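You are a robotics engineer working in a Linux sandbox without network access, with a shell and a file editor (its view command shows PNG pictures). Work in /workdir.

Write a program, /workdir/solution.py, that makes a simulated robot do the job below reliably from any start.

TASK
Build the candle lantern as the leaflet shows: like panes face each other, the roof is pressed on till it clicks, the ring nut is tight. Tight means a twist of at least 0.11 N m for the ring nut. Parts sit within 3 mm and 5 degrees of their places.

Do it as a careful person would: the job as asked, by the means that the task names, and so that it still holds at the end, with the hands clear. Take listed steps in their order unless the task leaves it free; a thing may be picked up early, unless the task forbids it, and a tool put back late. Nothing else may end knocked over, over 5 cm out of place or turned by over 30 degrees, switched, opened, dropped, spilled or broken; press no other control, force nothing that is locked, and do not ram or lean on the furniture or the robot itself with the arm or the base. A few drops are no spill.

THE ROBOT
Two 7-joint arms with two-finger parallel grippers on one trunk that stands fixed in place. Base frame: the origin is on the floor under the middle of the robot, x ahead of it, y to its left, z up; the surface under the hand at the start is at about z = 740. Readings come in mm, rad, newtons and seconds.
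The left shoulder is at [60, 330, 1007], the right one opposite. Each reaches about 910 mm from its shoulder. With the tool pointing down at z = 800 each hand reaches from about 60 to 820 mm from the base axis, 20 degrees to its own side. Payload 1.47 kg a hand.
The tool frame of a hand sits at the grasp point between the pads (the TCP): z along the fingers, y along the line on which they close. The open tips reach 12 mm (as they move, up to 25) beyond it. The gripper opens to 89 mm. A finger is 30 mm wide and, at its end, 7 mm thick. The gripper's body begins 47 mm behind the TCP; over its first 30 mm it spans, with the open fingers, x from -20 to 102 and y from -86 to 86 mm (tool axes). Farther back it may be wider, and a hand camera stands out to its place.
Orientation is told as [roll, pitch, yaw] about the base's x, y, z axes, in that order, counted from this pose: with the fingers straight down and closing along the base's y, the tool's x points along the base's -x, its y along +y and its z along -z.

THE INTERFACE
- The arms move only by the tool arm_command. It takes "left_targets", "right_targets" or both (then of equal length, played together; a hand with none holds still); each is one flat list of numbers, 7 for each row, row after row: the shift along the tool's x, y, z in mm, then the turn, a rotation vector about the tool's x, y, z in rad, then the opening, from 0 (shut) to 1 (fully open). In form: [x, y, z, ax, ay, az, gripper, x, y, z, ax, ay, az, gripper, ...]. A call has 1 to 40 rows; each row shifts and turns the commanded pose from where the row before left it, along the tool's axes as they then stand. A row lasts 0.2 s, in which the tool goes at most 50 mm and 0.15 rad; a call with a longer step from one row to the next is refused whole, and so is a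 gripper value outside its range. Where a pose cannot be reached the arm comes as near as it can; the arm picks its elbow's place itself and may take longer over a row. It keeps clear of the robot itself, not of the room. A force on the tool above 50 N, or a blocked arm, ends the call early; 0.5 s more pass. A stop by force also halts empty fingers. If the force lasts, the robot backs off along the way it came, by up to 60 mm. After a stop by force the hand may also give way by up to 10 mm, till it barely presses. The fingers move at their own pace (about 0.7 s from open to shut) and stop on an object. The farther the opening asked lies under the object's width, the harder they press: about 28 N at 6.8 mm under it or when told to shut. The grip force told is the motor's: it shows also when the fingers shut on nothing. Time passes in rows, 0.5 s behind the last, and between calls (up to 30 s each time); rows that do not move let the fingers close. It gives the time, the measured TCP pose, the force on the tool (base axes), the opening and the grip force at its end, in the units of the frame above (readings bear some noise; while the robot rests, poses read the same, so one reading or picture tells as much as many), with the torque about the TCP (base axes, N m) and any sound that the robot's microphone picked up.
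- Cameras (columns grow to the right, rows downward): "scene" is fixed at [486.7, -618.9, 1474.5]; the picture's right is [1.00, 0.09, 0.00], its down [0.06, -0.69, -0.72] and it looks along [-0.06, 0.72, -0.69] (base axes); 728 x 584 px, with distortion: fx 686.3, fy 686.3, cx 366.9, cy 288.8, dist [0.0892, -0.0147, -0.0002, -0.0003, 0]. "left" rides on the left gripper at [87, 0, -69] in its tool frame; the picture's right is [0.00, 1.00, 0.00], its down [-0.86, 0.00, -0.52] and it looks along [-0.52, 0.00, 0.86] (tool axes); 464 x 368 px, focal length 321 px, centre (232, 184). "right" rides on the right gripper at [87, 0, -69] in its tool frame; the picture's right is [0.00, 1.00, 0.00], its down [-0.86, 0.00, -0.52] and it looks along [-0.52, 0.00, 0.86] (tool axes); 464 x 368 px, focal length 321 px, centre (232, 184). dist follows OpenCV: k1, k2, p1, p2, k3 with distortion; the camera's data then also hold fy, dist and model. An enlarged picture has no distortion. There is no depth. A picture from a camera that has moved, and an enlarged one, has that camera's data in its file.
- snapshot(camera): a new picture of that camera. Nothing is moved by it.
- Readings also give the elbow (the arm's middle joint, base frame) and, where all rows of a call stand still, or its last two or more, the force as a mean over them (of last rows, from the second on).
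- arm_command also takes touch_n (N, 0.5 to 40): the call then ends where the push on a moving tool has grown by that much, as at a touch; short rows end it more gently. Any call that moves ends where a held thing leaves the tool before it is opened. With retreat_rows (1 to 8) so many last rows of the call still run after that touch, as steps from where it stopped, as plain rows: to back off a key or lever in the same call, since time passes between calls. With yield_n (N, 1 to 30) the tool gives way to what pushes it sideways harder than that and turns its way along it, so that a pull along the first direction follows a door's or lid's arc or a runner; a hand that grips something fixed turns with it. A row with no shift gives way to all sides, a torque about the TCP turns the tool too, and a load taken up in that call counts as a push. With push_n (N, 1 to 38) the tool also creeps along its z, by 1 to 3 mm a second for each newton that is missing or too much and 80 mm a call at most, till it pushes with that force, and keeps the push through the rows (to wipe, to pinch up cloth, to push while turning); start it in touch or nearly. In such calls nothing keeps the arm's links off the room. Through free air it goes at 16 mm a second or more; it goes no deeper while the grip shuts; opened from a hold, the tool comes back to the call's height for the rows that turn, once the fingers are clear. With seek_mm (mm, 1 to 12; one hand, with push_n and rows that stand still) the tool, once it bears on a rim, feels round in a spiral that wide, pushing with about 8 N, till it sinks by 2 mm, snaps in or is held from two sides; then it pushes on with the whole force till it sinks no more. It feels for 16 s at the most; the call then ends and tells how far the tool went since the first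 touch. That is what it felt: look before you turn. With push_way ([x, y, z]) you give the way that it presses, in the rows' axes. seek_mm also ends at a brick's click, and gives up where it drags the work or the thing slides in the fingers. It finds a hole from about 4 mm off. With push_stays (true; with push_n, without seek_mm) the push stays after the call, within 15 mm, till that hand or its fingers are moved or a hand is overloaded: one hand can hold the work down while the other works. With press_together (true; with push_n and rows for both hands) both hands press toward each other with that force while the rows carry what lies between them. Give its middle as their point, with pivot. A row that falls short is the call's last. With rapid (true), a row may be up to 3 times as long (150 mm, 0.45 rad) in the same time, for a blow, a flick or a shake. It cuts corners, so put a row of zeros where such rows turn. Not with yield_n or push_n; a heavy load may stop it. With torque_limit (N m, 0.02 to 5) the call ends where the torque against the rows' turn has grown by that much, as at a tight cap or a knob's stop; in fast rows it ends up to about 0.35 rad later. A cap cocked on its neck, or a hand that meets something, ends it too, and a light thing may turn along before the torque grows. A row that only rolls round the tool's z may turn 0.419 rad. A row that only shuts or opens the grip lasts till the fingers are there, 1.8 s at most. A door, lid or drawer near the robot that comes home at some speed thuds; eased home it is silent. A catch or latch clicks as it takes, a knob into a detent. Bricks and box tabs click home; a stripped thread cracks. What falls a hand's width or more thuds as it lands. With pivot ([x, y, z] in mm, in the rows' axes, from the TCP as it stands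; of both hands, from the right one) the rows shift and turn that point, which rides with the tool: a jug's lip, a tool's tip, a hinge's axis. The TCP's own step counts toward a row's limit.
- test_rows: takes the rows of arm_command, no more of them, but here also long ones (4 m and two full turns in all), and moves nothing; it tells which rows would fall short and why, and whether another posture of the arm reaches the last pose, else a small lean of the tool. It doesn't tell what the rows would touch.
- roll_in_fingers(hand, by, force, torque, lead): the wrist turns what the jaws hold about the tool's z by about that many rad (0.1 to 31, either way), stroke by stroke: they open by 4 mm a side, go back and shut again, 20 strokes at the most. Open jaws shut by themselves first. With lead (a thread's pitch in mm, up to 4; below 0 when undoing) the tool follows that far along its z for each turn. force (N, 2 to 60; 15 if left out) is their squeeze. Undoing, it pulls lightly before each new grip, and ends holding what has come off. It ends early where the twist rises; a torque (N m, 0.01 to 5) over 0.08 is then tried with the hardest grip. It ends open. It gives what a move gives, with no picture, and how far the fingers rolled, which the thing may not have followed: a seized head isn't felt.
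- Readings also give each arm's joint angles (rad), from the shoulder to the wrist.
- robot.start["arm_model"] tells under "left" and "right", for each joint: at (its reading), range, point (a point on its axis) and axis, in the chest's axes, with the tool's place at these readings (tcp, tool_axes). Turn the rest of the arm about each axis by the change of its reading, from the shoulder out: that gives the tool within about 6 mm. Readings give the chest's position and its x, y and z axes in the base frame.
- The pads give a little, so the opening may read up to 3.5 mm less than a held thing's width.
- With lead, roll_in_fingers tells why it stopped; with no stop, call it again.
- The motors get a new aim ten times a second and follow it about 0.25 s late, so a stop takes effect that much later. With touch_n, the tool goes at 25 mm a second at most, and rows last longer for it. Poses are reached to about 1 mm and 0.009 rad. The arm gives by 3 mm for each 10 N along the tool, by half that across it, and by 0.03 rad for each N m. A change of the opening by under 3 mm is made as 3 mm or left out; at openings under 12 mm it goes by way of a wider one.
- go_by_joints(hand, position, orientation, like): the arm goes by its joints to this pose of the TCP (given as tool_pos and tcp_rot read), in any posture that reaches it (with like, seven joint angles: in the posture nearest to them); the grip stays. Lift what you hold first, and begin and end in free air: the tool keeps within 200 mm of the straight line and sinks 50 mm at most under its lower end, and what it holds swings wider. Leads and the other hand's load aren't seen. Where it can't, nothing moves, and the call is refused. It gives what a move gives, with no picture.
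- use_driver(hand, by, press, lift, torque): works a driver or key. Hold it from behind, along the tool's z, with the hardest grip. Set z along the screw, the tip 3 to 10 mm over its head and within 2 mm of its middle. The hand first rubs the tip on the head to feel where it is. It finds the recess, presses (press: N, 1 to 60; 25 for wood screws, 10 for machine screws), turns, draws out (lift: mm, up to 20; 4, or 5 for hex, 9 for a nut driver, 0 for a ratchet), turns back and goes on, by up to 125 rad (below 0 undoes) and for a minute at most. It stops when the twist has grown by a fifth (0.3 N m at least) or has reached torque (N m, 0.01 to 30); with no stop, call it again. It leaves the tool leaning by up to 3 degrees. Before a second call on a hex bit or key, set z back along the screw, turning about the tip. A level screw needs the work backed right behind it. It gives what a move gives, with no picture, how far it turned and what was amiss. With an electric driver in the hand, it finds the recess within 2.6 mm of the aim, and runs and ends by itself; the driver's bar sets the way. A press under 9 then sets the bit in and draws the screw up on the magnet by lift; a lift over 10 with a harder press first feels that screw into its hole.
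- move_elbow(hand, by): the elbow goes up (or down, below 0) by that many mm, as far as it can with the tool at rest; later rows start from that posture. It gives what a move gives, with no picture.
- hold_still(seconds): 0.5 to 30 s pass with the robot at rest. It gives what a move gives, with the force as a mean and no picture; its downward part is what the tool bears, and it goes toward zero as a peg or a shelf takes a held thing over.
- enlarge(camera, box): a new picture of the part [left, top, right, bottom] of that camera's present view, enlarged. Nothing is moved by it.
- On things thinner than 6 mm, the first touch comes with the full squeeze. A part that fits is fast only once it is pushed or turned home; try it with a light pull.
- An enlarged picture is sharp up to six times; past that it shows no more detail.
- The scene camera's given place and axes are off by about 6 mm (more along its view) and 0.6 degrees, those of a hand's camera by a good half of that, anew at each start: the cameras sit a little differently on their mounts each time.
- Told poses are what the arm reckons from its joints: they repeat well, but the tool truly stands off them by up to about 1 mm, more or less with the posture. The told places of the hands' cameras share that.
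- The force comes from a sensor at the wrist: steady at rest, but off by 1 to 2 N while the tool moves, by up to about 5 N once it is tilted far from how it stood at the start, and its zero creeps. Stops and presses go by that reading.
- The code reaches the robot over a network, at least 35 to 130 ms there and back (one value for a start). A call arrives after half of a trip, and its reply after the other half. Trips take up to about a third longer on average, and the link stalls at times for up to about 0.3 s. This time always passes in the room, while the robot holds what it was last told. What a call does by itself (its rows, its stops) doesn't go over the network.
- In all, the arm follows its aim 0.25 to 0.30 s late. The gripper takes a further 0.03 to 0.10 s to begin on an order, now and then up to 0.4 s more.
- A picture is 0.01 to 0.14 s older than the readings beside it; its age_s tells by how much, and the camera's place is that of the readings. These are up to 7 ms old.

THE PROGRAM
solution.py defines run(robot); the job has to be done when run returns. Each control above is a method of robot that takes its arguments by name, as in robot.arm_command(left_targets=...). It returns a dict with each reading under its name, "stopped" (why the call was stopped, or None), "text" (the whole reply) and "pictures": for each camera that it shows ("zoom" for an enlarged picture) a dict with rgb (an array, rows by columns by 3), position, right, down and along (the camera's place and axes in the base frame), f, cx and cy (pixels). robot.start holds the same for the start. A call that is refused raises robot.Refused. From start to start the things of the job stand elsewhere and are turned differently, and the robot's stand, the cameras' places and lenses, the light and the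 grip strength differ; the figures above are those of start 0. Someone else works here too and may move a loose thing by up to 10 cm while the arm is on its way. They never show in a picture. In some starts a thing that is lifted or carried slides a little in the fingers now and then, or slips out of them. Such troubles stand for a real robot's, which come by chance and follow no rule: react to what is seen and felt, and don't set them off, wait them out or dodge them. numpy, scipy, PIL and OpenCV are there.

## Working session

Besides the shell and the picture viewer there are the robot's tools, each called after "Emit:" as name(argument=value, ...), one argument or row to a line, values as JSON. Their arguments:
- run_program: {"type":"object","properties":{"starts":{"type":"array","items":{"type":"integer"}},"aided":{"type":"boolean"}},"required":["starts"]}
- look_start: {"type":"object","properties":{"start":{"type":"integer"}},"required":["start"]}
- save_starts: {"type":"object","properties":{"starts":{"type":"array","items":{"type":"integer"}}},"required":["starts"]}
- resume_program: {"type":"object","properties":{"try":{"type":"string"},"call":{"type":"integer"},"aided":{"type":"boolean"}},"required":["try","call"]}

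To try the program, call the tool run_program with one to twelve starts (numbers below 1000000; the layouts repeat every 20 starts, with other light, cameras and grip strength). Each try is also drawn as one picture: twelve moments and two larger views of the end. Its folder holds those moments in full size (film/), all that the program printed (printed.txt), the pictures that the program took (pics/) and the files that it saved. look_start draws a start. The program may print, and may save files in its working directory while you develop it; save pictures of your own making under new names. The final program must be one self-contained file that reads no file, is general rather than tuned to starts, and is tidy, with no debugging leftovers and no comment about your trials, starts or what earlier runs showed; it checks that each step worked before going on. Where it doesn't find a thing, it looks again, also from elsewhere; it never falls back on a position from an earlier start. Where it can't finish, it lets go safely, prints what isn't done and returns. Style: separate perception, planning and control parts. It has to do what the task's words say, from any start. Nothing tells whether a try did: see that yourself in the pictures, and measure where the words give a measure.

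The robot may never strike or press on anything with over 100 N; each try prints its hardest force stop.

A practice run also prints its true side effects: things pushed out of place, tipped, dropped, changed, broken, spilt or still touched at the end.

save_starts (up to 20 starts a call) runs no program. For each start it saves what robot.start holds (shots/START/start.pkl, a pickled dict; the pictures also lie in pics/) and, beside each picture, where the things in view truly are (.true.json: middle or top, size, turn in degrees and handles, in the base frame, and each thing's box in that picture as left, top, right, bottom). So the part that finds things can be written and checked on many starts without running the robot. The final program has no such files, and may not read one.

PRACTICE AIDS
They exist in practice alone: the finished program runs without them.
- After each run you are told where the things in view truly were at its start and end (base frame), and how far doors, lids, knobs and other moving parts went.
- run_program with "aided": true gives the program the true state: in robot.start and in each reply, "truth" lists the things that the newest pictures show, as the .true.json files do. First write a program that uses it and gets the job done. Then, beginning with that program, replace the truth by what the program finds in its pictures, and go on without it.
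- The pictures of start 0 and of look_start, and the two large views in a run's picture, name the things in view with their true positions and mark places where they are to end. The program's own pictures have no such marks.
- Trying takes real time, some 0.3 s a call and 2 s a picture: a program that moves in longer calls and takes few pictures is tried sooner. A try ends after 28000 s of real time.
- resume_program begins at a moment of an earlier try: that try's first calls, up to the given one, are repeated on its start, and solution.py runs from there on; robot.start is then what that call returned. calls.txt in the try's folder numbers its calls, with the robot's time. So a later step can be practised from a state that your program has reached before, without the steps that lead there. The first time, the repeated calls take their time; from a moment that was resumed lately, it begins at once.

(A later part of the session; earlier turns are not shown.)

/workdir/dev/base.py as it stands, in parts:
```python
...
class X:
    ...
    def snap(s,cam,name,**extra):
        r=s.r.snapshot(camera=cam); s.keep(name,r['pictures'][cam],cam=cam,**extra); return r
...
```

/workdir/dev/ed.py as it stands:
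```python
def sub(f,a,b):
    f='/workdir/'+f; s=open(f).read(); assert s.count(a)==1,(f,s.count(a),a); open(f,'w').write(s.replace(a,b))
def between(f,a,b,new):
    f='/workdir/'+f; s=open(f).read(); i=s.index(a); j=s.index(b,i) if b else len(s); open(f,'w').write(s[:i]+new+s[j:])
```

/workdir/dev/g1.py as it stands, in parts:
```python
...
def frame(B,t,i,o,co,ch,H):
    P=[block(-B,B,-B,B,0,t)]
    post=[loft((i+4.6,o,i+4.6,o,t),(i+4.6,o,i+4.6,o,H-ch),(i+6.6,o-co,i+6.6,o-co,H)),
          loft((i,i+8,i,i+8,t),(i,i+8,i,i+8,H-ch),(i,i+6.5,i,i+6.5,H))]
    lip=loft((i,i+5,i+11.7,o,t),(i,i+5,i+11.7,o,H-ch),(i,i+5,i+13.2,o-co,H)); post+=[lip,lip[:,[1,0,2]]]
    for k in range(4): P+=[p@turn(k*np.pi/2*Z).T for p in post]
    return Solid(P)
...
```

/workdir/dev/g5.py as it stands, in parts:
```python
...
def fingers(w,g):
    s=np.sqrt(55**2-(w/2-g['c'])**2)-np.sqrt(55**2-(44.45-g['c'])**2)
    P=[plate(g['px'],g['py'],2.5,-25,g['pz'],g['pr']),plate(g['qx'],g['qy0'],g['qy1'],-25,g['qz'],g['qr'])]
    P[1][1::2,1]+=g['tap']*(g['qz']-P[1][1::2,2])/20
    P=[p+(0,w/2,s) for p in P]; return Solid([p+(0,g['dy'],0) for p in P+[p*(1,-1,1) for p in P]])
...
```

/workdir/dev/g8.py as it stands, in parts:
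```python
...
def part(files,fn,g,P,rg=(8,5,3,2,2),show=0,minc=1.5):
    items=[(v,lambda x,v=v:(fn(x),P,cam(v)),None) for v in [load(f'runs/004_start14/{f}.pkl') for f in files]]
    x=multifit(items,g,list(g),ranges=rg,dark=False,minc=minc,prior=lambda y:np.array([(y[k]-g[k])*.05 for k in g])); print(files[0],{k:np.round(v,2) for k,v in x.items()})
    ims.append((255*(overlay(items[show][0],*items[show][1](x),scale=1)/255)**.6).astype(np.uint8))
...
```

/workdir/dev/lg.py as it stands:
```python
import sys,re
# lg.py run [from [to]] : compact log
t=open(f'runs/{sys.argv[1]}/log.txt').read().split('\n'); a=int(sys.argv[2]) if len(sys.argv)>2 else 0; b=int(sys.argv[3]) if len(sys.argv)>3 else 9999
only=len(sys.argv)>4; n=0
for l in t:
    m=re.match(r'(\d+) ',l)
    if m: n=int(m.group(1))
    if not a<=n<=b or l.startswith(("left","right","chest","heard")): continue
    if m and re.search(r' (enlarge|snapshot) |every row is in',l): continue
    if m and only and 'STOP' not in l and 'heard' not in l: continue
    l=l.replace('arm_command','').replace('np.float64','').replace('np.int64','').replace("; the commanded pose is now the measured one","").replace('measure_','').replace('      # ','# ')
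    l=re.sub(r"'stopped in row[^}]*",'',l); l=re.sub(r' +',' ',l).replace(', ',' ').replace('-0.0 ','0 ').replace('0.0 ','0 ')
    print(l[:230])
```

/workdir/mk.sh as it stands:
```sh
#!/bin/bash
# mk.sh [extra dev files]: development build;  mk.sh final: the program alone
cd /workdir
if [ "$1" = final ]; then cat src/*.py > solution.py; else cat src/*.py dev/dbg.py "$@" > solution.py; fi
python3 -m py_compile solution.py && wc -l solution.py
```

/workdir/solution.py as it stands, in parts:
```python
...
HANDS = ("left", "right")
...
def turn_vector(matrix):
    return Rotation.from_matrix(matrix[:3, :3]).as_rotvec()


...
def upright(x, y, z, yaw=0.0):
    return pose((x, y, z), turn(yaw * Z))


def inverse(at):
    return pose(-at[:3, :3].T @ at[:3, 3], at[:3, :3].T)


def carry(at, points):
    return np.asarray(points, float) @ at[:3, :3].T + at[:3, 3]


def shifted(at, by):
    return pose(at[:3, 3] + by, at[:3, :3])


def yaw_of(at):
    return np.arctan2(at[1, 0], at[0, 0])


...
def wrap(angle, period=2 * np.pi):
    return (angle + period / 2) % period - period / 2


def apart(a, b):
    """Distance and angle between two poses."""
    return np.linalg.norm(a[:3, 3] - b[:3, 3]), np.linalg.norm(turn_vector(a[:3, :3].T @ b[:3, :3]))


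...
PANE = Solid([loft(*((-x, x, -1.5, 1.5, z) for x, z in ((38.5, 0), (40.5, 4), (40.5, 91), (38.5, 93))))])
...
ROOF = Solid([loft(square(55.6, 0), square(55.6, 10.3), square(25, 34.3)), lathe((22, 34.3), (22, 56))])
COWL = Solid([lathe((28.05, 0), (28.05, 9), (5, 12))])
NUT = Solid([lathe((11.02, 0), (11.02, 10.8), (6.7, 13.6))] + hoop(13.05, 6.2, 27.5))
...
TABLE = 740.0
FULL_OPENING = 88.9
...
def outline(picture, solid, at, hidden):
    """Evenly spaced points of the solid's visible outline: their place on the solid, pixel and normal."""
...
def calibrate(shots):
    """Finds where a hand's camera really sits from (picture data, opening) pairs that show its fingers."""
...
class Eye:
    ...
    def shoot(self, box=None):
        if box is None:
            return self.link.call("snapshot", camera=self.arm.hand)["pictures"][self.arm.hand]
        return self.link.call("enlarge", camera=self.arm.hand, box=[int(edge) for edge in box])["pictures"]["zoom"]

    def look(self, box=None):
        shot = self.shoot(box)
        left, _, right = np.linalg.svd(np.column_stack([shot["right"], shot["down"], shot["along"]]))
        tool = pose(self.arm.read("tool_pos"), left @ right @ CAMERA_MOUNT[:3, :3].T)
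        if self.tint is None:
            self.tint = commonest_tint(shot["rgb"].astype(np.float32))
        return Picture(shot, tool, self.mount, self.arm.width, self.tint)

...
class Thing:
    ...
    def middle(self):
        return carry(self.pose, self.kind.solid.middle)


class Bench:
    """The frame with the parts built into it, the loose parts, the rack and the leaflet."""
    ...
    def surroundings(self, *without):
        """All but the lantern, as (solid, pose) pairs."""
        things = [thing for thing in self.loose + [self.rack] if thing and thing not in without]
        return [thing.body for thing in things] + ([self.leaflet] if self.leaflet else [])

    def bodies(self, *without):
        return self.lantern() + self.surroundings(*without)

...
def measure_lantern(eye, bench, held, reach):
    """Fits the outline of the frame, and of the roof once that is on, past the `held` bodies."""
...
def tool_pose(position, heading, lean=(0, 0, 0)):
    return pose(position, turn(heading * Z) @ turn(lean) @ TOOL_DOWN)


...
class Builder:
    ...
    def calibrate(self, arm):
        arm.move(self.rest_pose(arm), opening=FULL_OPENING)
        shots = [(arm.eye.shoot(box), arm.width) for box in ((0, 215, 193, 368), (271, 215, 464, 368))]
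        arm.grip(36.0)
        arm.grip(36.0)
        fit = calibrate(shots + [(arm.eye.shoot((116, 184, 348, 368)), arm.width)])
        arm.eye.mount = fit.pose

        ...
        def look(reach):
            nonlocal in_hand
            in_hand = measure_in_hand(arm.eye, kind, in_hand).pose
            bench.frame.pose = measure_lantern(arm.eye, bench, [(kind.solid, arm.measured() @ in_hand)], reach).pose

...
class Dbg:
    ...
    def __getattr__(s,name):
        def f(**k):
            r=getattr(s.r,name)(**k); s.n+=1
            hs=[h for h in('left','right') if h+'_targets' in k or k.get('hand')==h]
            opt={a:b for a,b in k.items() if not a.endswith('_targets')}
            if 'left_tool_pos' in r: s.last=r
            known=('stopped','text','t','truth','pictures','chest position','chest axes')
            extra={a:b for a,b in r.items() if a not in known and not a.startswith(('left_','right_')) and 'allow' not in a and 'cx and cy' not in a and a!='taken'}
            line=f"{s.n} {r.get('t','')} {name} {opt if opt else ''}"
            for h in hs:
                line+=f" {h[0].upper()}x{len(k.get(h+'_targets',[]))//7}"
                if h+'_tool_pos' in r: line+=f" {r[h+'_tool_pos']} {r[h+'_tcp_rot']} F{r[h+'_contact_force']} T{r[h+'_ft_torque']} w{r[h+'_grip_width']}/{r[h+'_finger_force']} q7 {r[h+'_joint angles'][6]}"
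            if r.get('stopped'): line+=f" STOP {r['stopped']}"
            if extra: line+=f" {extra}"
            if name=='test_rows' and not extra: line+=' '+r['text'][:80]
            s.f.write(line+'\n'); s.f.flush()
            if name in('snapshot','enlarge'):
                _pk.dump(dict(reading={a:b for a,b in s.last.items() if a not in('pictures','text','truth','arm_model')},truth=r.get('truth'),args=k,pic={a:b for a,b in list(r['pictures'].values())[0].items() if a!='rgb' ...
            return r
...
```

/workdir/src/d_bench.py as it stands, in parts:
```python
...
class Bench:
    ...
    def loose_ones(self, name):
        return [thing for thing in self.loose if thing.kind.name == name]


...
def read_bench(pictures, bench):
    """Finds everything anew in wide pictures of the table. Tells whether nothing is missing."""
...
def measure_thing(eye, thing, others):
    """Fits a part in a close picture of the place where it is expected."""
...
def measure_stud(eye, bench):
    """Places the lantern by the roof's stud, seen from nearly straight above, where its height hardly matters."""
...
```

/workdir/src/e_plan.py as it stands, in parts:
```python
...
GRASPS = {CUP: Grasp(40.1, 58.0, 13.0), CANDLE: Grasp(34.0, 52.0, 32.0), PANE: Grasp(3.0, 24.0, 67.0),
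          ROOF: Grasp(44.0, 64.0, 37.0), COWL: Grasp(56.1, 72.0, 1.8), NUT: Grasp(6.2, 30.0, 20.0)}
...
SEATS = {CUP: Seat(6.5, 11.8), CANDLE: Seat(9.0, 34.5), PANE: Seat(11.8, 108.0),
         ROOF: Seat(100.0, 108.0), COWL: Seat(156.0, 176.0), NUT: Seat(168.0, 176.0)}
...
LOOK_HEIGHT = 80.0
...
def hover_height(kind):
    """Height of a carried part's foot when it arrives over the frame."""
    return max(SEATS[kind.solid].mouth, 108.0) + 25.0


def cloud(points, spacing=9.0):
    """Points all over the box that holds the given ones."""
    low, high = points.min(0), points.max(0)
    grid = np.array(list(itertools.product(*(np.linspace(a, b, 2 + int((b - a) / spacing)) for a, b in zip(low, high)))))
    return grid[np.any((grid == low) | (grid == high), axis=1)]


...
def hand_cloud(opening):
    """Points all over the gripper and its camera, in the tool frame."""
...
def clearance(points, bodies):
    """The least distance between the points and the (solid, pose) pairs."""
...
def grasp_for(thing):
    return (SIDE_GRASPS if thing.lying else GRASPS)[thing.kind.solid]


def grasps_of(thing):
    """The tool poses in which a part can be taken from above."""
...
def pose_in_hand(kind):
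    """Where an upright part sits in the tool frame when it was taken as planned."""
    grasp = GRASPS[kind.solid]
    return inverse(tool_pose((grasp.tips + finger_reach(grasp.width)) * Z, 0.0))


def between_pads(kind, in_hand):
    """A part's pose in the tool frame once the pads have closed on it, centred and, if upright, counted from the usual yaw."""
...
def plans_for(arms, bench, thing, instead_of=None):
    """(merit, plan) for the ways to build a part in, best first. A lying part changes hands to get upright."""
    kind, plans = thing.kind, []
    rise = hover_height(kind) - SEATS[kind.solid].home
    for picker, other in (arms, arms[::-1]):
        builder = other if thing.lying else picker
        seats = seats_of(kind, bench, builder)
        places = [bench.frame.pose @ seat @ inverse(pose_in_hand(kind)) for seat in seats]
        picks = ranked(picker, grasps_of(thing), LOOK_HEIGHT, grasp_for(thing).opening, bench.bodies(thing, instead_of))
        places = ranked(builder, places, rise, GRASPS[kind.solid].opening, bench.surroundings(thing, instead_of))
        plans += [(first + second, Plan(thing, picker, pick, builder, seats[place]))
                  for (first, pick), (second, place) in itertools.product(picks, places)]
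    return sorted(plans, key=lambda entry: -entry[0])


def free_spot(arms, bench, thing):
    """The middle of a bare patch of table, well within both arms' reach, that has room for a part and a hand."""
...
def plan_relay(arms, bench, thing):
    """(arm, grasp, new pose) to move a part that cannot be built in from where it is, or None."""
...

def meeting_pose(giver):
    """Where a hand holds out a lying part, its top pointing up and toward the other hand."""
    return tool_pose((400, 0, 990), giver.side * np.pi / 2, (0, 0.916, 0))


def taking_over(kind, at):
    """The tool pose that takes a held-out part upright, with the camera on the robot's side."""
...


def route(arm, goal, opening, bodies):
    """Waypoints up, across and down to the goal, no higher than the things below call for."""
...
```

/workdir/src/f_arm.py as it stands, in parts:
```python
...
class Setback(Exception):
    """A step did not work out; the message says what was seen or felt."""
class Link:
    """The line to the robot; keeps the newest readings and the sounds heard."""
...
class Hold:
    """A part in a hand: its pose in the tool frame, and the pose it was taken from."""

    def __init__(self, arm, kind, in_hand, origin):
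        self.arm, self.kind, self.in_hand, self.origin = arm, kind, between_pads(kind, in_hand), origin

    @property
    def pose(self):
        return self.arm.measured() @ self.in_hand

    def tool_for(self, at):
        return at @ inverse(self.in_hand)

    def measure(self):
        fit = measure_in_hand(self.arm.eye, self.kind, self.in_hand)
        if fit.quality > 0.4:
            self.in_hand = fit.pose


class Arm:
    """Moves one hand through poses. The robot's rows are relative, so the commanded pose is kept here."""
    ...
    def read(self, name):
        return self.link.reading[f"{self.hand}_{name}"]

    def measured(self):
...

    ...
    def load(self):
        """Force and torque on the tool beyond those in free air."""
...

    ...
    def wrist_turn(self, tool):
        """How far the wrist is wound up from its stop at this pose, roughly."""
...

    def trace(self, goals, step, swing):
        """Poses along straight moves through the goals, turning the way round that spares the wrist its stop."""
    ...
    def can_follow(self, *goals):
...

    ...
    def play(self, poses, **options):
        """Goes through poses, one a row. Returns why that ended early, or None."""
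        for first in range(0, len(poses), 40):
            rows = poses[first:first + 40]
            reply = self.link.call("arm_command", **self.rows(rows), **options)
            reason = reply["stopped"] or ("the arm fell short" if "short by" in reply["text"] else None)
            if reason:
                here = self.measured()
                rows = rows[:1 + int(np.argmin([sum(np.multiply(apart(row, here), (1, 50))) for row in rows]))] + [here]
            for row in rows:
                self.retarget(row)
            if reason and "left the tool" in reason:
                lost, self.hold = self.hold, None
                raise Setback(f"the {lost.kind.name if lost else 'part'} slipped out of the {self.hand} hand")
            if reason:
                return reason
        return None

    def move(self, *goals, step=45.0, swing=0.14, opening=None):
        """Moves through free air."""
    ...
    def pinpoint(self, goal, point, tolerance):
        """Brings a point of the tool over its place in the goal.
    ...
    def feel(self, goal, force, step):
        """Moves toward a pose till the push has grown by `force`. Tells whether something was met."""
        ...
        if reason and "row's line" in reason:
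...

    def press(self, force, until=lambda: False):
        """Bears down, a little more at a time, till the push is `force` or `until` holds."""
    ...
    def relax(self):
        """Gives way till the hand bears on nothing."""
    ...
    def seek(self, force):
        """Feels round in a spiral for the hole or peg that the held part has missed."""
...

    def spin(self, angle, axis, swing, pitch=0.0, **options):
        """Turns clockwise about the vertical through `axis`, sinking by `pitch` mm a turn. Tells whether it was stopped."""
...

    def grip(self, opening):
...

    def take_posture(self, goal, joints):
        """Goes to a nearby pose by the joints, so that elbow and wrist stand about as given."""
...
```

```bash
cd /workdir && cat > src/g_job.py <<'EOF'
# ======================================================================================
# Control: getting about, looking round and handling parts
# ======================================================================================

class Hands:
    """Both arms, and what they do with any part."""
    REST_JOINTS = [0.77, -0.72, -0.94, 2.18, -0.42, 1.66, -2.51]
    # x, y to the arm's own side, z, heading, lean and opening for wide pictures, in rounds
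    VIEWS = [[(370, 330, 1120, 0.13, 0.26, 14.0), (370, 130, 1120, 0.0, 0.26, FULL_OPENING)],
             [(330, 430, 1100, 0.5, 0.1, FULL_OPENING), (480, 230, 1100, 0.0, 0.2, FULL_OPENING),
              (290, 120, 1080, -0.3, 0.3, FULL_OPENING)]]

    def __init__(self, link, bench):
        self.bench = bench
        self.arms = [Arm(link, hand) for hand in HANDS]

    @staticmethod
    def rest_pose(arm):
        return tool_pose((340, arm.side * 470, 1020), arm.side * 0.6, (0, 0.25, 0))

    def get_ready(self, arm):
        """Brings an arm to its rest posture and calibrates its camera on its own fingers."""
        way = (self.rest_pose(arm) - arm.aim)[:3, 3]
        arm.play([shifted(arm.aim, share * way) for share in np.linspace(0, 1, 2 + int(np.linalg.norm(way) / 40))])
        arm.take_posture(self.rest_pose(arm), self.REST_JOINTS)
        shots = [(arm.eye.shoot(box), arm.width) for box in ((0, 215, 193, 368), (271, 215, 464, 368))]
        arm.grip(36.0)
        arm.grip(36.0)
        arm.eye.mount = calibrate(shots + [(arm.eye.shoot((116, 184, 348, 368)), arm.width)]).pose

    def travel(self, arm, goal, opening=None):
        opening = arm.opening if opening is None else opening
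        up, across, down = route(arm, goal, max(opening, arm.opening), self.bench.bodies())
        if arm.hold:
            arm.move(up, across, down, step=30.0)
        else:
            arm.move(up)
            arm.move(across, down, opening=opening)

    def park(self, arm):
        if apart(arm.aim, self.rest_pose(arm))[0] > 20:
            self.travel(arm, self.rest_pose(arm))
            if np.abs(np.subtract(arm.read("joint angles"), self.REST_JOINTS)).max() > 0.5:
                arm.take_posture(self.rest_pose(arm), self.REST_JOINTS)

    def make_way_for(self, arm):
        for other in self.arms:
            if other is not arm:
                self.park(other)

    def survey(self):
        """Looks the table over with both hands' cameras, and from further places while something is missing."""
        pictures = []
        for views in self.VIEWS:
            for arm in self.arms:
                self.make_way_for(arm)
                for x, y, z, heading, lean, opening in views:
                    self.travel(arm, tool_pose((x, arm.side * y, z), arm.side * heading, (0, lean, 0)), opening)
                    pictures.append(arm.eye.look())
            if read_bench(pictures, self.bench):
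                return

    @staticmethod
    def close_on(arm, thing, grasp, origin):
        hold = Hold(arm, thing.kind, grasp, inverse(arm.measured()) @ thing.pose, origin)
        arm.grip(max(grasp.width - 9, 0.0))
        if not hold.firm:
            raise Setback(f"the fingers closed to {arm.width:.1f} mm, not on the {thing.kind.name}")
        arm.hold = hold
        return hold

    @staticmethod
    def let_go(arm):
        arm.relax()
        arm.hold = None
        arm.grip(arm.width + 15)

    def take(self, arm, thing, index):
        """Measures a loose part from close by and closes on it with the grasp of that index."""
        grasp = grasp_for(thing)
        aside = 30 if thing.kind.solid is PANE and not thing.lying else 0
        view = grasps_of(thing)[index] @ pose((0, aside, -LOOK_HEIGHT))
        self.travel(arm, view, FULL_OPENING if aside else max(grasp.opening, 55))
        fit = measure_thing(arm.eye, thing, self.bench.bodies(thing))
        if fit.quality < GOOD_FIT:
            raise Setback(f"the {thing.kind.name} is not seen where it was")
        thing.pose = fit.pose
        tool = grasps_of(thing)[index]
        arm.move(shifted(tool, 45 * Z), opening=grasp.opening)
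        if arm.feel(tool, 5.0, 5.0) and apart(arm.measured(), tool)[0] > 2.5:
            raise Setback(f"the fingers met something on their way to the {thing.kind.name}")
        hold = self.close_on(arm, thing, grasp, thing.pose)
        self.bench.loose.remove(thing)
        return hold

    def put_down(self, hold, at):
        arm, tool = hold.arm, hold.tool_for(at)
        self.travel(arm, shifted(tool, 45 * Z))
        if not arm.feel(shifted(tool, 6 * Z), 5.0, 4.0):
            arm.feel(shifted(tool, -12 * Z), 4.0, 1.0)
        self.let_go(arm)
        thing = Thing(hold.kind, at)
        self.bench.loose.append(thing)
        return thing

    def hand_over(self, hold, taker):
        """Passes a part that was picked up lying to the other hand, which then has it upright."""
        giver, grasp = hold.arm, GRASPS[hold.kind.solid]
        self.travel(giver, meeting_pose(giver))
        hold.measure()
        tool = taking_over(hold.kind, hold.pose)
        self.travel(taker, tool @ pose((0, 0, -70)), grasp.opening)
        if taker.feel(tool, 4.0, 5.0):
            raise Setback(f"the {taker.hand} hand met something on its way to take over the {hold.kind.name}")
        taken = self.close_on(taker, Thing(hold.kind, hold.pose), grasp, None)
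        giver.hold = None
        giver.grip(hold.grasp.opening)
        giver.move(giver.aim @ pose((0, 0, -60)))
        self.park(giver)
        return taken

    def clear(self):
        """Puts back what is still held and parks both hands, from wherever a step left them."""
        for arm in self.arms:
            arm.grip(arm.opening)
            if arm.hold and not arm.hold.firm:
                arm.hold = None
        for arm in sorted(self.arms, key=lambda arm: arm.hold is not None):
            if apart(arm.aim, self.rest_pose(arm))[0] > 20:
                arm.relax() if arm.hold else self.let_go(arm)
                arm.play(arm.trace([arm.aim @ pose((0, 0, -50))], 15.0, 0.1))
            if arm.hold:
                self.put_down(arm.hold, resting_place(self.arms, self.bench, arm.hold))
            self.park(arm)


# ======================================================================================
# Control: the job
# ======================================================================================

class Builder:
    TRIES = 4
    PITCH = 1.0
    TWIST = 0.25

    def __init__(self, robot):
        self.link, self.bench = Link(robot), Bench()
        self.hands = Hands(self.link, self.bench)

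    # ---- fetching a part

    def workable(self, plan):
        """Asks the robot whether its arms can follow a plan."""
        kind, pick = plan.thing.kind, grasps_of(plan.thing)[plan.grasp]
        place = self.bench.frame.pose @ plan.seat @ inverse(pose_in_hand(kind))
        picking = [shifted(pick, LOOK_HEIGHT * Z), pick, shifted(pick, LOOK_HEIGHT * Z)]
        placing = [shifted(place, rise_over_seat(kind) * Z), place]
        for arm in {plan.picker, plan.builder}:
            self.hands.make_way_for(arm)
        if plan.picker is plan.builder:
            return plan.picker.can_follow(*picking, *placing)
        return plan.picker.can_follow(*picking, meeting_pose(plan.picker)) and plan.builder.can_follow(*placing)

    def choose(self, things):
        plans = sorted((entry for thing in things for entry in plans_for(self.hands.arms, self.bench, thing)),
                       key=lambda entry: -entry[0])
        return next((plan for _, plan in plans[:12] if self.workable(plan)), None)

    def fetch(self, name):
        """Gets a part of that name upright into a hand that reaches the frame. Returns the hold and its seat."""
        things = self.bench.loose_ones(name)
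        if not things or not self.bench.frame:
            raise Setback(f"the {'frame' if things else name} is not found")
        plan = self.choose(things)
        if plan is None and (things[0].lying or things[0].kind.solid is not PANE):
            relay = plan_relay(self.hands.arms, self.bench, things[0])
            if relay:
                arm, grasp, at = relay
                self.hands.make_way_for(arm)
                plan = self.choose([self.hands.put_down(self.hands.take(arm, things[0], grasp), at)])
        if plan is None:
            raise Setback(f"no hand can bring the {name} to the frame")
        hold = self.hands.take(plan.picker, plan.thing, plan.grasp)
        return (hold if plan.builder is plan.picker else self.hands.hand_over(hold, plan.builder)), plan.seat

    # ---- setting it in

    def tool_at(self, hold, seat, height):
        """The tool pose that has the part over its seat with its foot that high in the frame."""
        return hold.tool_for(self.bench.frame.pose @ shifted(seat, (height - seat[2, 3]) * Z))

    def excess(self, hold):
        """How far a held part stands above its home."""
        return (hold.pose - self.bench.frame.pose)[2, 3] - SEATS[hold.kind.solid].home

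    def sight(self, hold, reach):
        """Measures the part in the fingers and the lantern below it. Returns how far the lantern was off."""
        hold.measure()
        if hold.kind.solid in (COWL, NUT):
            fit = measure_stud(hold.arm.eye, self.bench)
        else:
            fit = measure_lantern(hold.arm.eye, self.bench, [(hold.kind.solid, hold.pose)], reach)
        if fit.quality < GOOD_FIT:
            raise Setback("the lantern is not seen where it was")
        distance, angle = apart(fit.pose, self.bench.frame.pose)
        self.bench.frame.pose = fit.pose
        return distance + 50 * angle

    def line_up(self, hold, seat):
        arm, solid = hold.arm, hold.kind.solid
        mouth, hover = SEATS[solid].mouth, hover_height(hold.kind)
        stand_off = pose((-55 if solid in (COWL, NUT) else 0, 0, 0))
        self.hands.travel(arm, self.tool_at(hold, seat, hover) @ stand_off)
        if self.sight(hold, 6.0) > 3 or hover > mouth + 40:
            arm.move(self.tool_at(hold, seat, mouth + 12) @ stand_off, step=20.0)
            self.sight(hold, 2.0)
        arm.pinpoint(self.tool_at(hold, seat, mouth + 7), hold.in_hand[:3, 3], 0.7 if solid in (PANE, ROOF) else 0.45)

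    def lower(self, hold, seat):
        """Sinks a lined-up part, slowly at the mouth and near home, till it bears on something."""
        home, mouth = SEATS[hold.kind.solid]
        for height, force, step in ((mouth - 6, 4.0, 1.0), (home + 8, 8.0, 4.0), (home - 12, 5.0, 1.0)):
            goal = self.tool_at(hold, seat, height)
            if goal[2, 3] < hold.arm.aim[2, 3] and hold.arm.feel(goal, force, step):
                return True
        return False

    def settle(self, hold):
        """Helps a loose-fitting part the last bit of its way. Tells whether it is home."""
        arm, solid = hold.arm, hold.kind.solid
        if solid is not COWL and 2.0 < self.excess(hold) < 85:
            arm.press(14.0)
            arm.relax()
        if solid is not PANE and self.excess(hold) > 2.6:
            arm.seek(8.0)
        return self.excess(hold) < (14.0 if solid is PANE else 2.6)

    def click_home(self, hold):
        """Presses the roof on till it is heard to snap."""
        def clicked():
            return any(word in sound for sound in self.link.sounds for word in ("snap", "click"))

        if self.excess(hold) < 6:
            hold.arm.press(43.0, until=clicked)
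            hold.arm.press(15.0)
        return clicked()

    def catch_thread(self, hold, axis):
        """Gives the nut its first turn under a light push, and tries with a light pull whether it has caught."""
        arm = hold.arm
        arm.play([shifted(arm.aim, -2.0 * Z)] * 2)
        arm.spin(4.0, axis, 0.14, self.PITCH)
        arm.play([shifted(arm.aim, 4.5 * Z)] * 2)
        caught = arm.load()[2] < -1.8
        arm.play([shifted(arm.aim, -2.5 * Z)] * 2)
        return caught

    def tighten(self, arm, axis):
        """Turns on in small steps while bearing down, so that the lantern stays put. Returns the twist reached."""
        arm.press(18.0)
        twists = [0.0]
        while len(twists) < 30 and min(twists[-2:]) < self.TWIST:
            arm.spin(0.03, axis, 0.015)
            twists.append(arm.load()[5])
        arm.relax()
        return min(twists[-2:])

    def screw_on(self, hold, missed_before):
        """Runs the nut down the stud by half turns and tightens it."""
        arm = hold.arm
        if missed_before:
            arm.seek(6.0)
        axis = hold.pose[:2, 3]
        if not self.catch_thread(hold, axis):
            return False
        arm.hold, stroke_end = None, arm.heading
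        for _ in range(26):
            if arm.heading < stroke_end + 0.3:
                arm.grip(46.0)
                arm.spin(-np.pi, axis, 0.14)
                arm.grip(0.0)
                if not hold.firm:
                    raise Setback("the fingers did not close on the nut's ring")
            if arm.spin(arm.heading - stroke_end, axis, 0.1, self.PITCH, torque_limit=0.06):
                twist = self.tighten(arm, axis)
                if twist > 0.7 * self.TWIST:
                    print(f"The ring nut is tightened to {twist:.2f} N m.")
                    return True
        raise Setback("the nut does not get tight")

    def set_in(self, hold, seat):
        """Builds a held part in; where it is blocked, lifts it, looks again and tries anew."""
        solid = hold.kind.solid
        for attempt in range(self.TRIES):
            self.line_up(hold, seat)
            self.link.sounds.clear()
            if self.lower(hold, seat) and (self.click_home(hold) if solid is ROOF else
                                           self.screw_on(hold, attempt > 0) if solid is NUT else self.settle(hold)):
                self.bench.built.append((hold.kind, seat))
                self.hands.let_go(hold.arm)
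                return
            hold.arm.relax()
        raise Setback(f"the {hold.kind.name} does not go home")

    # ---- the whole job

    def build(self):
        for arm in self.hands.arms:
            self.hands.get_ready(arm)
        self.hands.survey()
        setbacks = []
        while self.bench.wanted():
            try:
                self.set_in(*self.fetch(self.bench.wanted()[0]))
            except Setback as setback:
                setbacks.append(len(self.bench.built))
                if setbacks.count(setbacks[-1]) == self.TRIES:
                    raise
                print(f"Looking again, as {setback}.")
                self.hands.clear()
                self.hands.survey()


def run(robot):
    builder = Builder(robot)
    for step in (builder.build, builder.hands.clear):
        try:
            step()
        except Setback as setback:
            print(f"Stopped, as {setback}.")
    wanted = builder.bench.wanted()
    print(f"Not done: {', '.join(wanted)}." if wanted else "The lantern is built.")
EOF
python3 - <<'EOF'
exec(open('/workdir/dev/ed.py').read())
sub('src/f_arm.py','''    """A part in a hand: its pose in the tool frame, and the pose it was taken from."""

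    def __init__(self, arm, kind, in_hand, origin):
        self.arm, self.kind, self.in_hand, self.origin = arm, kind, between_pads(kind, in_hand), origin

    @property
    def pose(self):
        return self.arm.measured() @ self.in_hand
''','''    """A part in a hand: its pose in the tool frame, and the pose in which this hand found it on the table."""

    def __init__(self, arm, kind, grasp, in_hand, origin):
        self.arm, self.kind, self.grasp, self.origin = arm, kind, grasp, origin
        self.in_hand = between_pads(kind, in_hand)

    @property
    def pose(self):
        return self.arm.measured() @ self.in_hand

    @property
    def firm(self):
        """Whether the fingers stand as wide as the part is."""
        return max(self.grasp.width - 4, self.grasp.width / 2) < self.arm.width < self.grasp.width + 2
''')
sub('src/f_arm.py','''                lost, self.hold = self.hold, None
                raise Setback(f"the {lost.kind.name if lost else 'part'} slipped out of the {self.hand} hand")
''','''                raise Setback("the part slipped out of the fingers")
''')
sub('src/e_plan.py','''def cloud(points''','''def rise_over_seat(kind):
    """How far above its last pose the hand has to reach, coming and going."""
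    return max(hover_height(kind) - SEATS[kind.solid].home, 60.0 if kind.solid is ROOF else 45.0)


def cloud(points''')
sub('src/e_plan.py','''    kind, plans = thing.kind, []
    rise = hover_height(kind) - SEATS[kind.solid].home
''','''    kind, rise, plans = thing.kind, rise_over_seat(thing.kind), []
''')
sub('src/e_plan.py','''def meeting_pose(''','''def resting_place(arms, bench, hold):
    """Where to put a held part away: back where it was found, or upright on a free spot."""
    if hold.origin is not None:
        return hold.origin
    x, y, _ = free_spot(arms, bench, Thing(hold.kind, np.eye(4)))
    return upright(x, y, TABLE)


def meeting_pose(''')
EOF
cat > dev/dbg.py <<'EOF'
import pickle as _pk, time as _time, sys as _sys
class Dbg:
    """development only: logs every call"""
    def __init__(s,r):
        s.r=r; s.start=r.start; s.Refused=r.Refused; s.f=open('log.txt','w'); s.n=0; s.last=r.start; s.arms=[]; s.truth=None
        _pk.dump({k:v for k,v in r.start.items() if k!='pictures'},open('start.pkl','wb'))
        global LOG; LOG=s
    def say(s,*a): s.f.write('      # '+' '.join(str(x) for x in a)+'\n'); s.f.flush()
    def __getattr__(s,name):
        if name.startswith('_') or name in('k',): raise AttributeError(name)
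        def f(**k):
            r=getattr(s.r,name)(**k); s.n+=1
            hs=[h for h in('left','right') if h+'_targets' in k or k.get('hand')==h]
            opt={a:b for a,b in k.items() if not a.endswith('_targets') and name!='go_by_joints'}
            if 'left_tool_pos' in r: s.last=r
            known=('stopped','text','t','truth','pictures','chest position','chest axes')
            extra={a:b for a,b in r.items() if a not in known and not a.startswith(('left_','right_','stopped in')) and 'allow' not in a and 'cx and cy' not in a and a!='taken'}
            line=f"{s.n} {r.get('t','')} {name} {opt if opt else ''}"
            for h in hs:
                line+=f" {h[0].upper()}x{len(k.get(h+'_targets',[]))//7}"
                if h+'_tool_pos' in r: line+=f" {r[h+'_tool_pos']} {r[h+'_tcp_rot']} F{r[h+'_contact_force']} T{r[h+'_ft_torque']} w{r[h+'_grip_width']}/{r[h+'_finger_force']} q7 {r[h+'_joint angles'][6]}"
            if r.get('stopped'): line+=f" STOP {r['stopped'].replace('the force on the tool changed by as much as was asked','touch').split('; the commanded')[0]}"
            if extra: line+=f" {extra}"
            s.f.write(line+'\n'); s.f.flush()
            if name in('snapshot','enlarge'):
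                s.truth=r.get('truth')
                _pk.dump(dict(reading={a:b for a,b in s.last.items() if a not in('pictures','text','truth','arm_model')},truth=r.get('truth'),args=k,pic={a:b for a,b in list(r['pictures'].values())[0].items() if a!='rgb'}),open(f'p{s.n:03d}.pkl','wb'))
            return r
        return f
np.set_printoptions(precision=2,suppress=True,linewidth=200)
_run=run; _fit=fit_outlines
def _overlay(p,so,at0,at,hid):
    im=(255*(np.clip(p.rgb,0,255)/255)**.7).astype(np.uint8).copy()
    im[hid>0]=(im[hid>0]*.75+np.array([0,0,50])).astype(np.uint8)
    for a,c in ((at0,(255,0,255)),(at,(0,255,255))):
        for q in outline(p,so,a,hid)[1]: cv2.circle(im,(int(q[0]*16),int(q[1]*16)),8 if a is at0 else 12,c,-1,cv2.LINE_AA,4)
    return im
def fit_outlines(sightings,at,colour,spread,reach,about=None,tolerance=0.35):
    f=_fit(sightings,at,colour,spread,reach,about,tolerance)
    if sightings[0][0].tint is not None:
        fr=_sys._getframe(1); who=fr.f_code.co_name
        if who=='fit': who='measure_in_hand'
        ab=pose(at[:3,3]) if about is None else about; d=inverse(ab)@f.pose@inverse(at)@ab
        LOG.say(f'fit {who} {colour} q{f.quality:.2f} n{f.count} d{d[:3,3]} r{np.degrees(turn_vector(d))} at{f.pose[:3,3]} yaw{np.degrees(yaw_of(f.pose)):.1f}')
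        im=np.hstack([_overlay(p,so,at,f.pose,h) for p,so,h in sightings[:4]])
        cv2.putText(im,f'{LOG.n} {who[8:]} q{f.quality:.2f}',(4,16),0,.55,(255,255,0),1,cv2.LINE_AA); LOG.k=LOG.__dict__.get('k',0)+1
        cv2.imwrite(f'fit_{LOG.n:04d}_{LOG.k:03d}.jpg',im[:,:,::-1],[1,85])
    return f
def _wrap(cls,name,after=None,before=None):
    old=getattr(cls,name)
    def new(*a,**k):
        if before: before(*a,**k)
        r=old(*a,**k)
        if after: after(r,*a,**k)
        return r
    setattr(cls,name,new)
def _true(kind,near):
    key={'orange pane':'orange','green pane':'green'}.get(kind.name,kind.name)
    T=[t for t in LOG.truth or [] if key in t['name']]
    return min(T,key=lambda t:np.linalg.norm(t['centre']-near)) if T else None
def _measured(r,h):
    nom=h.__dict__.setdefault('first',h._before); tool=h.arm.measured(); mid=h.kind.solid.middle
    s=f'HELD {h.kind.name} est d{(carry(h.in_hand,mid)-carry(nom,mid)).round(1)} r{np.degrees(turn_vector(h.in_hand[:3,:3]@nom[:3,:3].T)).round(1)}'
    t=_true(h.kind,carry(h.pose,mid))
    if t: s+=f" | true d{(carry(inverse(tool),t['centre'])-carry(nom,mid)).round(1)} tilt {t['tilt']} yaw {np.degrees(wrap(np.radians(t['yaw'])-yaw_of(tool@nom),np.pi/2)):.0f}"
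    LOG.say(s)
_wrap(Hold,'measure',_measured,lambda h:setattr(h,'_before',h.in_hand.copy()))
def _state(b):
    return dict(n=LOG.n,frame=b.bench.frame and b.bench.frame.pose,rack=b.bench.rack and b.bench.rack.pose,leaflet=b.bench.leaflet and (b.bench.leaflet[0].pieces,b.bench.leaflet[1]),loose=[(t.kind.name,t.pose) for t in b.bench.loose],
        built=[(k.name,s) for k,s in b.bench.built],table=b.bench.table,arms=[dict(aim=a.aim,heading=a.heading,opening=a.opening,mount=a.eye.mount,tint=a.eye.tint,lens={k:v for k,v in a.eye.lens.items() if k!='rgb'}) for a in b.hands.arms])
def _fetching(b,name):
    LOG.say('=====',name,'cpu',round(_time.process_time())); _pk.dump(_state(b),open(f'state{LOG.n:04d}.pk','wb'))
_wrap(Builder,'fetch',None,_fetching)
def _chosen(r,b,things):
    if r is None: return LOG.say('PLAN none')
    a=r.picker; g=grasps_of(r.thing)[r.grasp]; p=b.bench.frame.pose@r.seat@inverse(pose_in_hand(r.thing.kind))
    LOG.say(f'PLAN {r.thing.kind.name} {a.hand}>{r.builder.hand} wound {a.wrist_turn(g):.1f}/{r.builder.wrist_turn(p):.1f} room {clearance(carry(g,hand_cloud(grasp_for(r.thing).opening)),b.bench.bodies(r.thing)):.0f}/{clearance(carry(p,hand_cloud(GRASPS[r.thing.kind.solid].opening)),b.bench.surroundings(r.thing)):.0f}')
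_wrap(Builder,'choose',_chosen)
for _n in('lower','settle','click_home','catch_thread'):
    _wrap(Builder,_n,(lambda n:lambda r,b,h,*a:LOG.say(f'STEP {n} {h.kind.name} {r} excess {b.excess(h):.1f} xy {(inverse(b.bench.frame.pose@a[0])@h.pose)[:2,3].round(1) if n=="lower" else ""} load {h.arm.load()}'))(_n))
_wrap(Builder,'tighten',lambda r,b,*a:LOG.say('STEP tighten',round(r,2)))
_wrap(Arm,'seek',lambda r,a,f:LOG.say('STEP seek'))
_wrap(Hands,'survey',lambda r,h:LOG.say('SURVEY',h.bench.frame and h.bench.frame.middle.round(0),bool(h.bench.rack),bool(h.bench.leaflet),[(t.kind.name,*t.middle.round(0).astype(int).tolist()) for t in h.bench.loose]))
_print=print
def print(*a,**k): _print(f'[{LOG.n}]',*a,**k); LOG.say('PRINT',*a)
def run(robot):
    import traceback
    try: _run(Dbg(robot))
    except Exception:
        t=traceback.format_exc(); open('error.txt','w').write(t); t=t.strip().split('\n'); m=[l.strip()[-40:] for l in t if l.startswith('  File')][-3:]; print(m,t[-1][-150:])
        for h in HANDS+('scene',): LOG.snapshot(camera=h)
EOF
./mk.sh; python3 -m pyflakes solution.py 2>/dev/null | head
```

```text
1655 solution.py
```

Emit:
run_program(
  starts=[4,6],
  aided=true,
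)

```text
start 4: the program ran to its end; ended at 207 s after 154 calls; force stops 0; side effects: none; picture: runs/016_start4/film.png
truly, at the start (base frame, mm): lantern frame middle [455.0, 30.0, 794.0], turned 66.0 degrees; votive cup middle [530.0, -114.0, 754.0], turned -38.0 degrees; votive candle middle [295.0, 150.0, 767.0], turned 75.0 degrees; orange glass pane middle [474.0, 288.0, 792.0], turned 0.0 degrees; green glass pane middle [474.0, 184.0, 792.0], turned 0.0 degrees; orange glass pane middle [474.0, 236.0, 792.0], turned 0.0 degrees; green glass pane middle [474.0, 132.0, 792.0], turned 0.0 degrees; copper cowl middle [433.0, -282.0, 746.0], turned -3.0 degrees; lantern roof middle [349.0, -155.0, 778.0], turned 70.0 degrees; ring nut middle [331.0, 19.0, 748.0], turned -32.0 degrees
truly, at the end (base frame, mm): lantern frame middle [455.0, 30.0, 794.0], turned 66.0 degrees; votive cup middle [455.0, 30.0, 760.0], turned -31.0 degrees; votive candle middle [295.0, 150.0, 767.0], turned 75.0 degrees; orange glass pane middle [474.0, 288.0, 792.0], turned 0.0 degrees; green glass pane middle [474.0, 184.0, 792.0], turned 0.0 degrees; orange glass pane middle [474.0, 236.0, 792.0], turned 0.0 degrees; green glass pane middle [474.0, 132.0, 792.0], turned 0.0 degrees; copper cowl middle [433.0, -282.0, 746.0], turned -3.0 degrees; lantern roof middle [349.0, -155.0, 778.0], turned 70.0 degrees; ring nut middle [331.0, 19.0, 748.0], turned -32.0 degrees
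[36] Looking again, as the part slipped out of the fingers.
[64] Looking again, as the part slipped out of the fingers.
[106] Looking again, as the cup is not found.
[148] Stopped, as the cup is not found.
[154] Not done: cup, candle, orange pane, orange pane, green pane, green pane, roof, cowl, nut.

start 6: the program ran to its end; ended at 331 s after 223 calls; force stops 0; side effects: none; picture: runs/016_start6/film.png
truly, at the start (base frame, mm): lantern frame middle [443.0, -34.0, 794.0], turned 170.0 degrees; votive cup middle [339.0, 108.0, 754.0], turned -108.0 degrees; votive candle middle [391.0, 295.0, 767.0], turned -77.0 degrees; orange glass pane middle [424.0, 238.0, 792.0], turned 0.0 degrees; green glass pane middle [424.0, 134.0, 792.0], turned 0.0 degrees; orange glass pane middle [424.0, 186.0, 792.0], turned 0.0 degrees; green glass pane middle [424.0, 82.0, 792.0], turned 0.0 degrees; copper cowl middle [368.0, -379.0, 746.0], turned -91.0 degrees; lantern roof middle [462.0, -247.0, 778.0], turned 12.0 degrees; ring nut middle [237.0, 160.0, 748.0], turned 178.0 degrees; leaflet middle [730.0, 1.0, 873.0], turned -102.0 degrees
truly, at the end (base frame, mm): lantern frame middle [443.0, -33.0, 794.0], turned 170.0 degrees; votive cup middle [443.0, -33.0, 760.0], turned -117.0 degrees; votive candle middle [443.0, -34.0, 776.0], turned 2.0 degrees; orange glass pane middle [424.0, 238.0, 792.0], turned 0.0 degrees; green glass pane middle [424.0, 132.0, 793.0], turned 0.0 degrees; orange glass pane middle [424.0, 155.0, 805.0], turned 0.0 degrees; green glass pane middle [424.0, 82.0, 792.0], turned 0.0 degrees; copper cowl middle [368.0, -379.0, 746.0], turned -91.0 degrees; lantern roof middle [462.0, -247.0, 778.0],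 turned 12.0 degrees; ring nut middle [237.0, 160.0, 748.0], turned 178.0 degrees
[110] Looking again, as the orange pane does not go home.
[143] Looking again, as the part slipped out of the fingers.
[191] Looking again, as the orange pane is not seen where it was.
[217] Stopped, as the orange pane is not seen where it was.
[223] Not done: orange pane, orange pane, green pane, green pane, roof, cowl, nut.
```

```bash
cd /workdir && python3 dev/lg.py 016_start4 19 66 | cut -c1-170 | grep -v "fit lantern_in" | head -70
```

```text
19 24.8 Lx7 [369.5 128.5 1118.3] [0.005 0.264 0.003] F[0.1 0.2 0.0] T[-0.03 0.03 0.0] w88.8/0.1 q7 -2.536
21 25.8 Lx2 [369.5 128.8 1118.3] [0.005 0.264 0.003] F[0 0.3 0.0] T[-0.05 0.02 0.0] w88.8/0 q7 -2.536
22 28.4 Lx10 [341.6 470.9 1019.4] [-0.002 0.25 0.597] F[0.5 0.1 -0.1] T[-0.02 0.08 -0.01] w88.4/0 q7 -2.525
23 29.9 Rx4 [339.6 -469.8 1119.9] [0 0.252 -0.604] F[-0.2 0.5 0.0] T[-0.06 -0.04 0.02] w36.0/0 q7 -2.525
24 31.7 Rx6 [368.3 -329.5 1119.3] [0 0.256 -0.119] F[0 0.1 0.2] T[-0.03 -0.02 0.01] w14.0/0.1 q7 -2.676
26 32.8 Rx2 [368.2 -329.6 1120.5] [0.002 0.257 -0.121] F[-0.1 -0.1 -0.2] T[0.01 -0.02 0.0] w14.0/0 q7 -2.676
27 34.8 Rx7 [370.5 -130 1120.9] [-0.003 0.262 -0.005] F[0.2 0.3 0.1] T[-0.04 0.01 0.02] w88.4/0.1 q7 -2.536
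# SURVEY [453. 31. 794.] True True [('cup' 528 -113 754) ('candle' 293 150 767) ('roof' 347 -155 768) ('cowl' 431 -281 746) ('nut' 330 20 748) ('green pane' 474 133 792) 
# ===== cup cpu 2
# PLAN cup right>right wound 0.7/1.2 room 30/28
30 37.6 Rx2 [370.5 -130.3 1120.8] [-0.003 0.262 -0.005] F[0.1 0.4 0.0] T[-0.06 0 0.01] w88.4/0.1 q7 -2.536
31 40 Rx9 [528.9 -113.5 857.0] [-0.002 -0.002 -0.265] F[0.2 0.2 0.2] T[-0.02 0.03 0.01] w57.6/0.1 q7 -2.66
# fit thing brass q0.99 n173 d[ 0.01 -0.05 -0.02] r[ 0. 0. -0.] at[ 529.9 -113.58 739.98] yaw-0.0
33 41.1 Rx2 [530.5 -114.5 822.5] [-0.002 -0.002 -0.265] F[0 -0.1 0.0] T[0.01 0.01 0.01] w57.6/0.1 q7 -2.7
34 43.7 {'touch_n': 5.0} Rx9 [530.3 -114.3 777.6] [-0.002 -0.002 -0.265] F[-0.1 0.3 0.3] T[-0.04 -0.02 0.0] w57.6/0.1 q7 -2.744
35 45.5 Rx2 [530.2 -114.5 777.6] [-0.002 -0.002 -0.265] F[0 0.2 0.2] T[-0.02 -0.02 0.0] w40.4/27.3 q7 -2.745
36 47.5 Rx13 [505.3 -65.4 911.7] [0.002 0.001 -0.318] F[0.4 0 0.6] T[0 0.04 0.0] w30.8/0 q7 -2.433 STOP stopped in row 8 (right hand): the held thing left the tool {'hear
# PRINT Looking again as the part slipped out of the fingers.
37 48.5 Lx2 [341.5 471.1 1019.4] [-0.002 0.25 0.595] F[0.4 0 0.0] T[-0.01 0.07 -0.01] w88.4/0.1 q7 -2.525
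38 49.5 Rx2 [505.1 -64.9 911.7] [0.002 0.002 -0.314] F[0.4 0.2 0.3] T[-0.03 0.04 0.01] w30.8/0 q7 -2.436
39 50.7 Rx2 [505.1 -64.9 911.7] [0.002 0.002 -0.314] F[0.3 0.2 0.2] T[-0.03 0.04 0.01] w45.6/0 q7 -2.436
40 52.1 Rx4 [505.1 -65.6 961.5] [0.003 0.002 -0.314] F[0.2 -0.2 0.0] T[0.03 0.02 0.01] w45.6/0 q7 -2.398
41 53.4 Rx3 [505.0 -66.2 1020.5] [0.002 0.002 -0.314] F[0.2 0.2 0.0] T[-0.03 0.02 0.01] w45.6/0 q7 -2.372
42 56.5 Rx12 [338.2 -470 1020.3] [-0.004 0.251 -0.602] F[-0.1 0.3 0.4] T[-0.05 -0.04 0.02] w45.6/0 q7 -2.525
43 58.0 Lx4 [342.1 470.1 1120.2] [-0.002 0.25 0.595] F[0.6 0.3 0.0] T[-0.04 0.09 -0.02] w88.8/0.1 q7 -2.546
44 59.8 Lx6 [369.5 329.4 1120.4] [0 0.26 0.127] F[0.2 0.3 0.0] T[-0.05 0.04 0.0] w13.6/0.1 q7 -2.684
46 60.9 Lx2 [369.4 329.7 1120.4] [0 0.26 0.127] F[0.3 0.1 -0.1] T[-0.02 0.06 -0.01] w13.6/0.1 q7 -2.684
47 62.9 Lx7 [369.0 129.7 1120.3] [0.002 0.263 -0.002] F[0.2 0.2 -0.2] T[-0.04 0.05 0.0] w88.8/0 q7 -2.545
49 64.0 Lx2 [368.9 129.6 1120.2] [0 0.263 -0.002] F[0.2 0.2 -0.1] T[-0.04 0.05 0.0] w88.8/0.1 q7 -2.545
50 66.7 Lx10 [339.3 470.1 1020.3] [-0.002 0.249 0.6] F[0.6 0.3 -0.1] T[-0.04 0.1 -0.01] w88.8/0 q7 -2.522
51 68.1 Rx4 [338.0 -469.4 1120.2] [-0.002 0.248 -0.602] F[0.1 0.3 0.4] T[-0.05 0 0.01] w45.6/0 q7 -2.543
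52 69.9 Rx6 [370.2 -329.7 1120.7] [0.002 0.256 -0.131] F[0.1 0.1 0.2] T[-0.02 0 0.01] w13.6/0 q7 -2.677
54 71.0 Rx2 [370.1 -329.8 1120.6] [0.002 0.256 -0.131] F[0.1 0 0.3] T[0 0 0.0] w13.6/0 q7 -2.676
55 73.0 Rx7 [370.1 -129.5 1120.6] [0 0.256 -0.002] F[0 0.2 0.2] T[-0.03 -0.01 0.01] w88.4/0 q7 -2.538
# SURVEY [453. 31. 794.] True True [('cup' 531 -107 754) ('candle' 293 150 767) ('roof' 348 -155 768) ('cowl' 431 -282 746) ('nut' 330 20 748) ('green pane' 473 133 792) 
# ===== cup cpu 4
# PLAN cup right>right wound 0.7/1.2 room 30/28
58 75.5 Rx2 [370.2 -129.8 1120.6] [0.002 0.256 -0.002] F[0.1 0 0.2] T[0 0 0.0] w88.4/0.1 q7 -2.538
59 77.9 Rx9 [532.4 -107.1 858.1] [0.002 0 -0.262] F[0 0 0.3] T[0 -0.01 0.0] w57.6/0.1 q7 -2.649
# fit thing brass q0.99 n173 d[0.03 0.03 0.02] r[ 0. 0. -0.] at[ 532.82 -108.29 740.02] yaw-0.0
61 79.0 Rx2 [533.1 -108.6 821.6] [0.002 0 -0.262] F[0.1 0 0.7] T[0.01 0.02 0.0] w57.6/0.1 q7 -2.688
62 81.4 {'touch_n': 5.0} Rx9 [533.4 -107.8 776.6] [0.002 0 -0.262] F[0 0.3 0.3] T[-0.03 -0.01 0.0] w57.6/0 q7 -2.745
63 82.6 Rx2 [533.0 -107.8 776.3] [0.002 0 -0.262] F[-0.3 0.2 0.5] T[-0.01 -0.05 0.01] w40.0/21.8 q7 -2.747
64 85.9 Rx13 [453.4 30.8 909.5] [-0.002 -0.003 -0.407] F[0.3 0.2 0.2] T[-0.03 0.03 0.0] w31.2/0.1 q7 -2.147 STOP stopped in row 13 (right hand): the held thing left the t
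# PRINT Looking again as the part slipped out of the fingers.
65 86.9 Lx2 [339.5 469.8 1020.4] [0 0.25 0.599] F[0.5 0.1 0.1] T[-0.02 0.08 -0.01] w88.8/0.1 q7 -2.522
66 87.9 Rx2 [453.5 30.6 909.5] [-0.002 -0.002 -0.407] F[0.2 0.3 0.2] T[-0.05 0.01 0.0] w31.2/0 q7 -2.147
```

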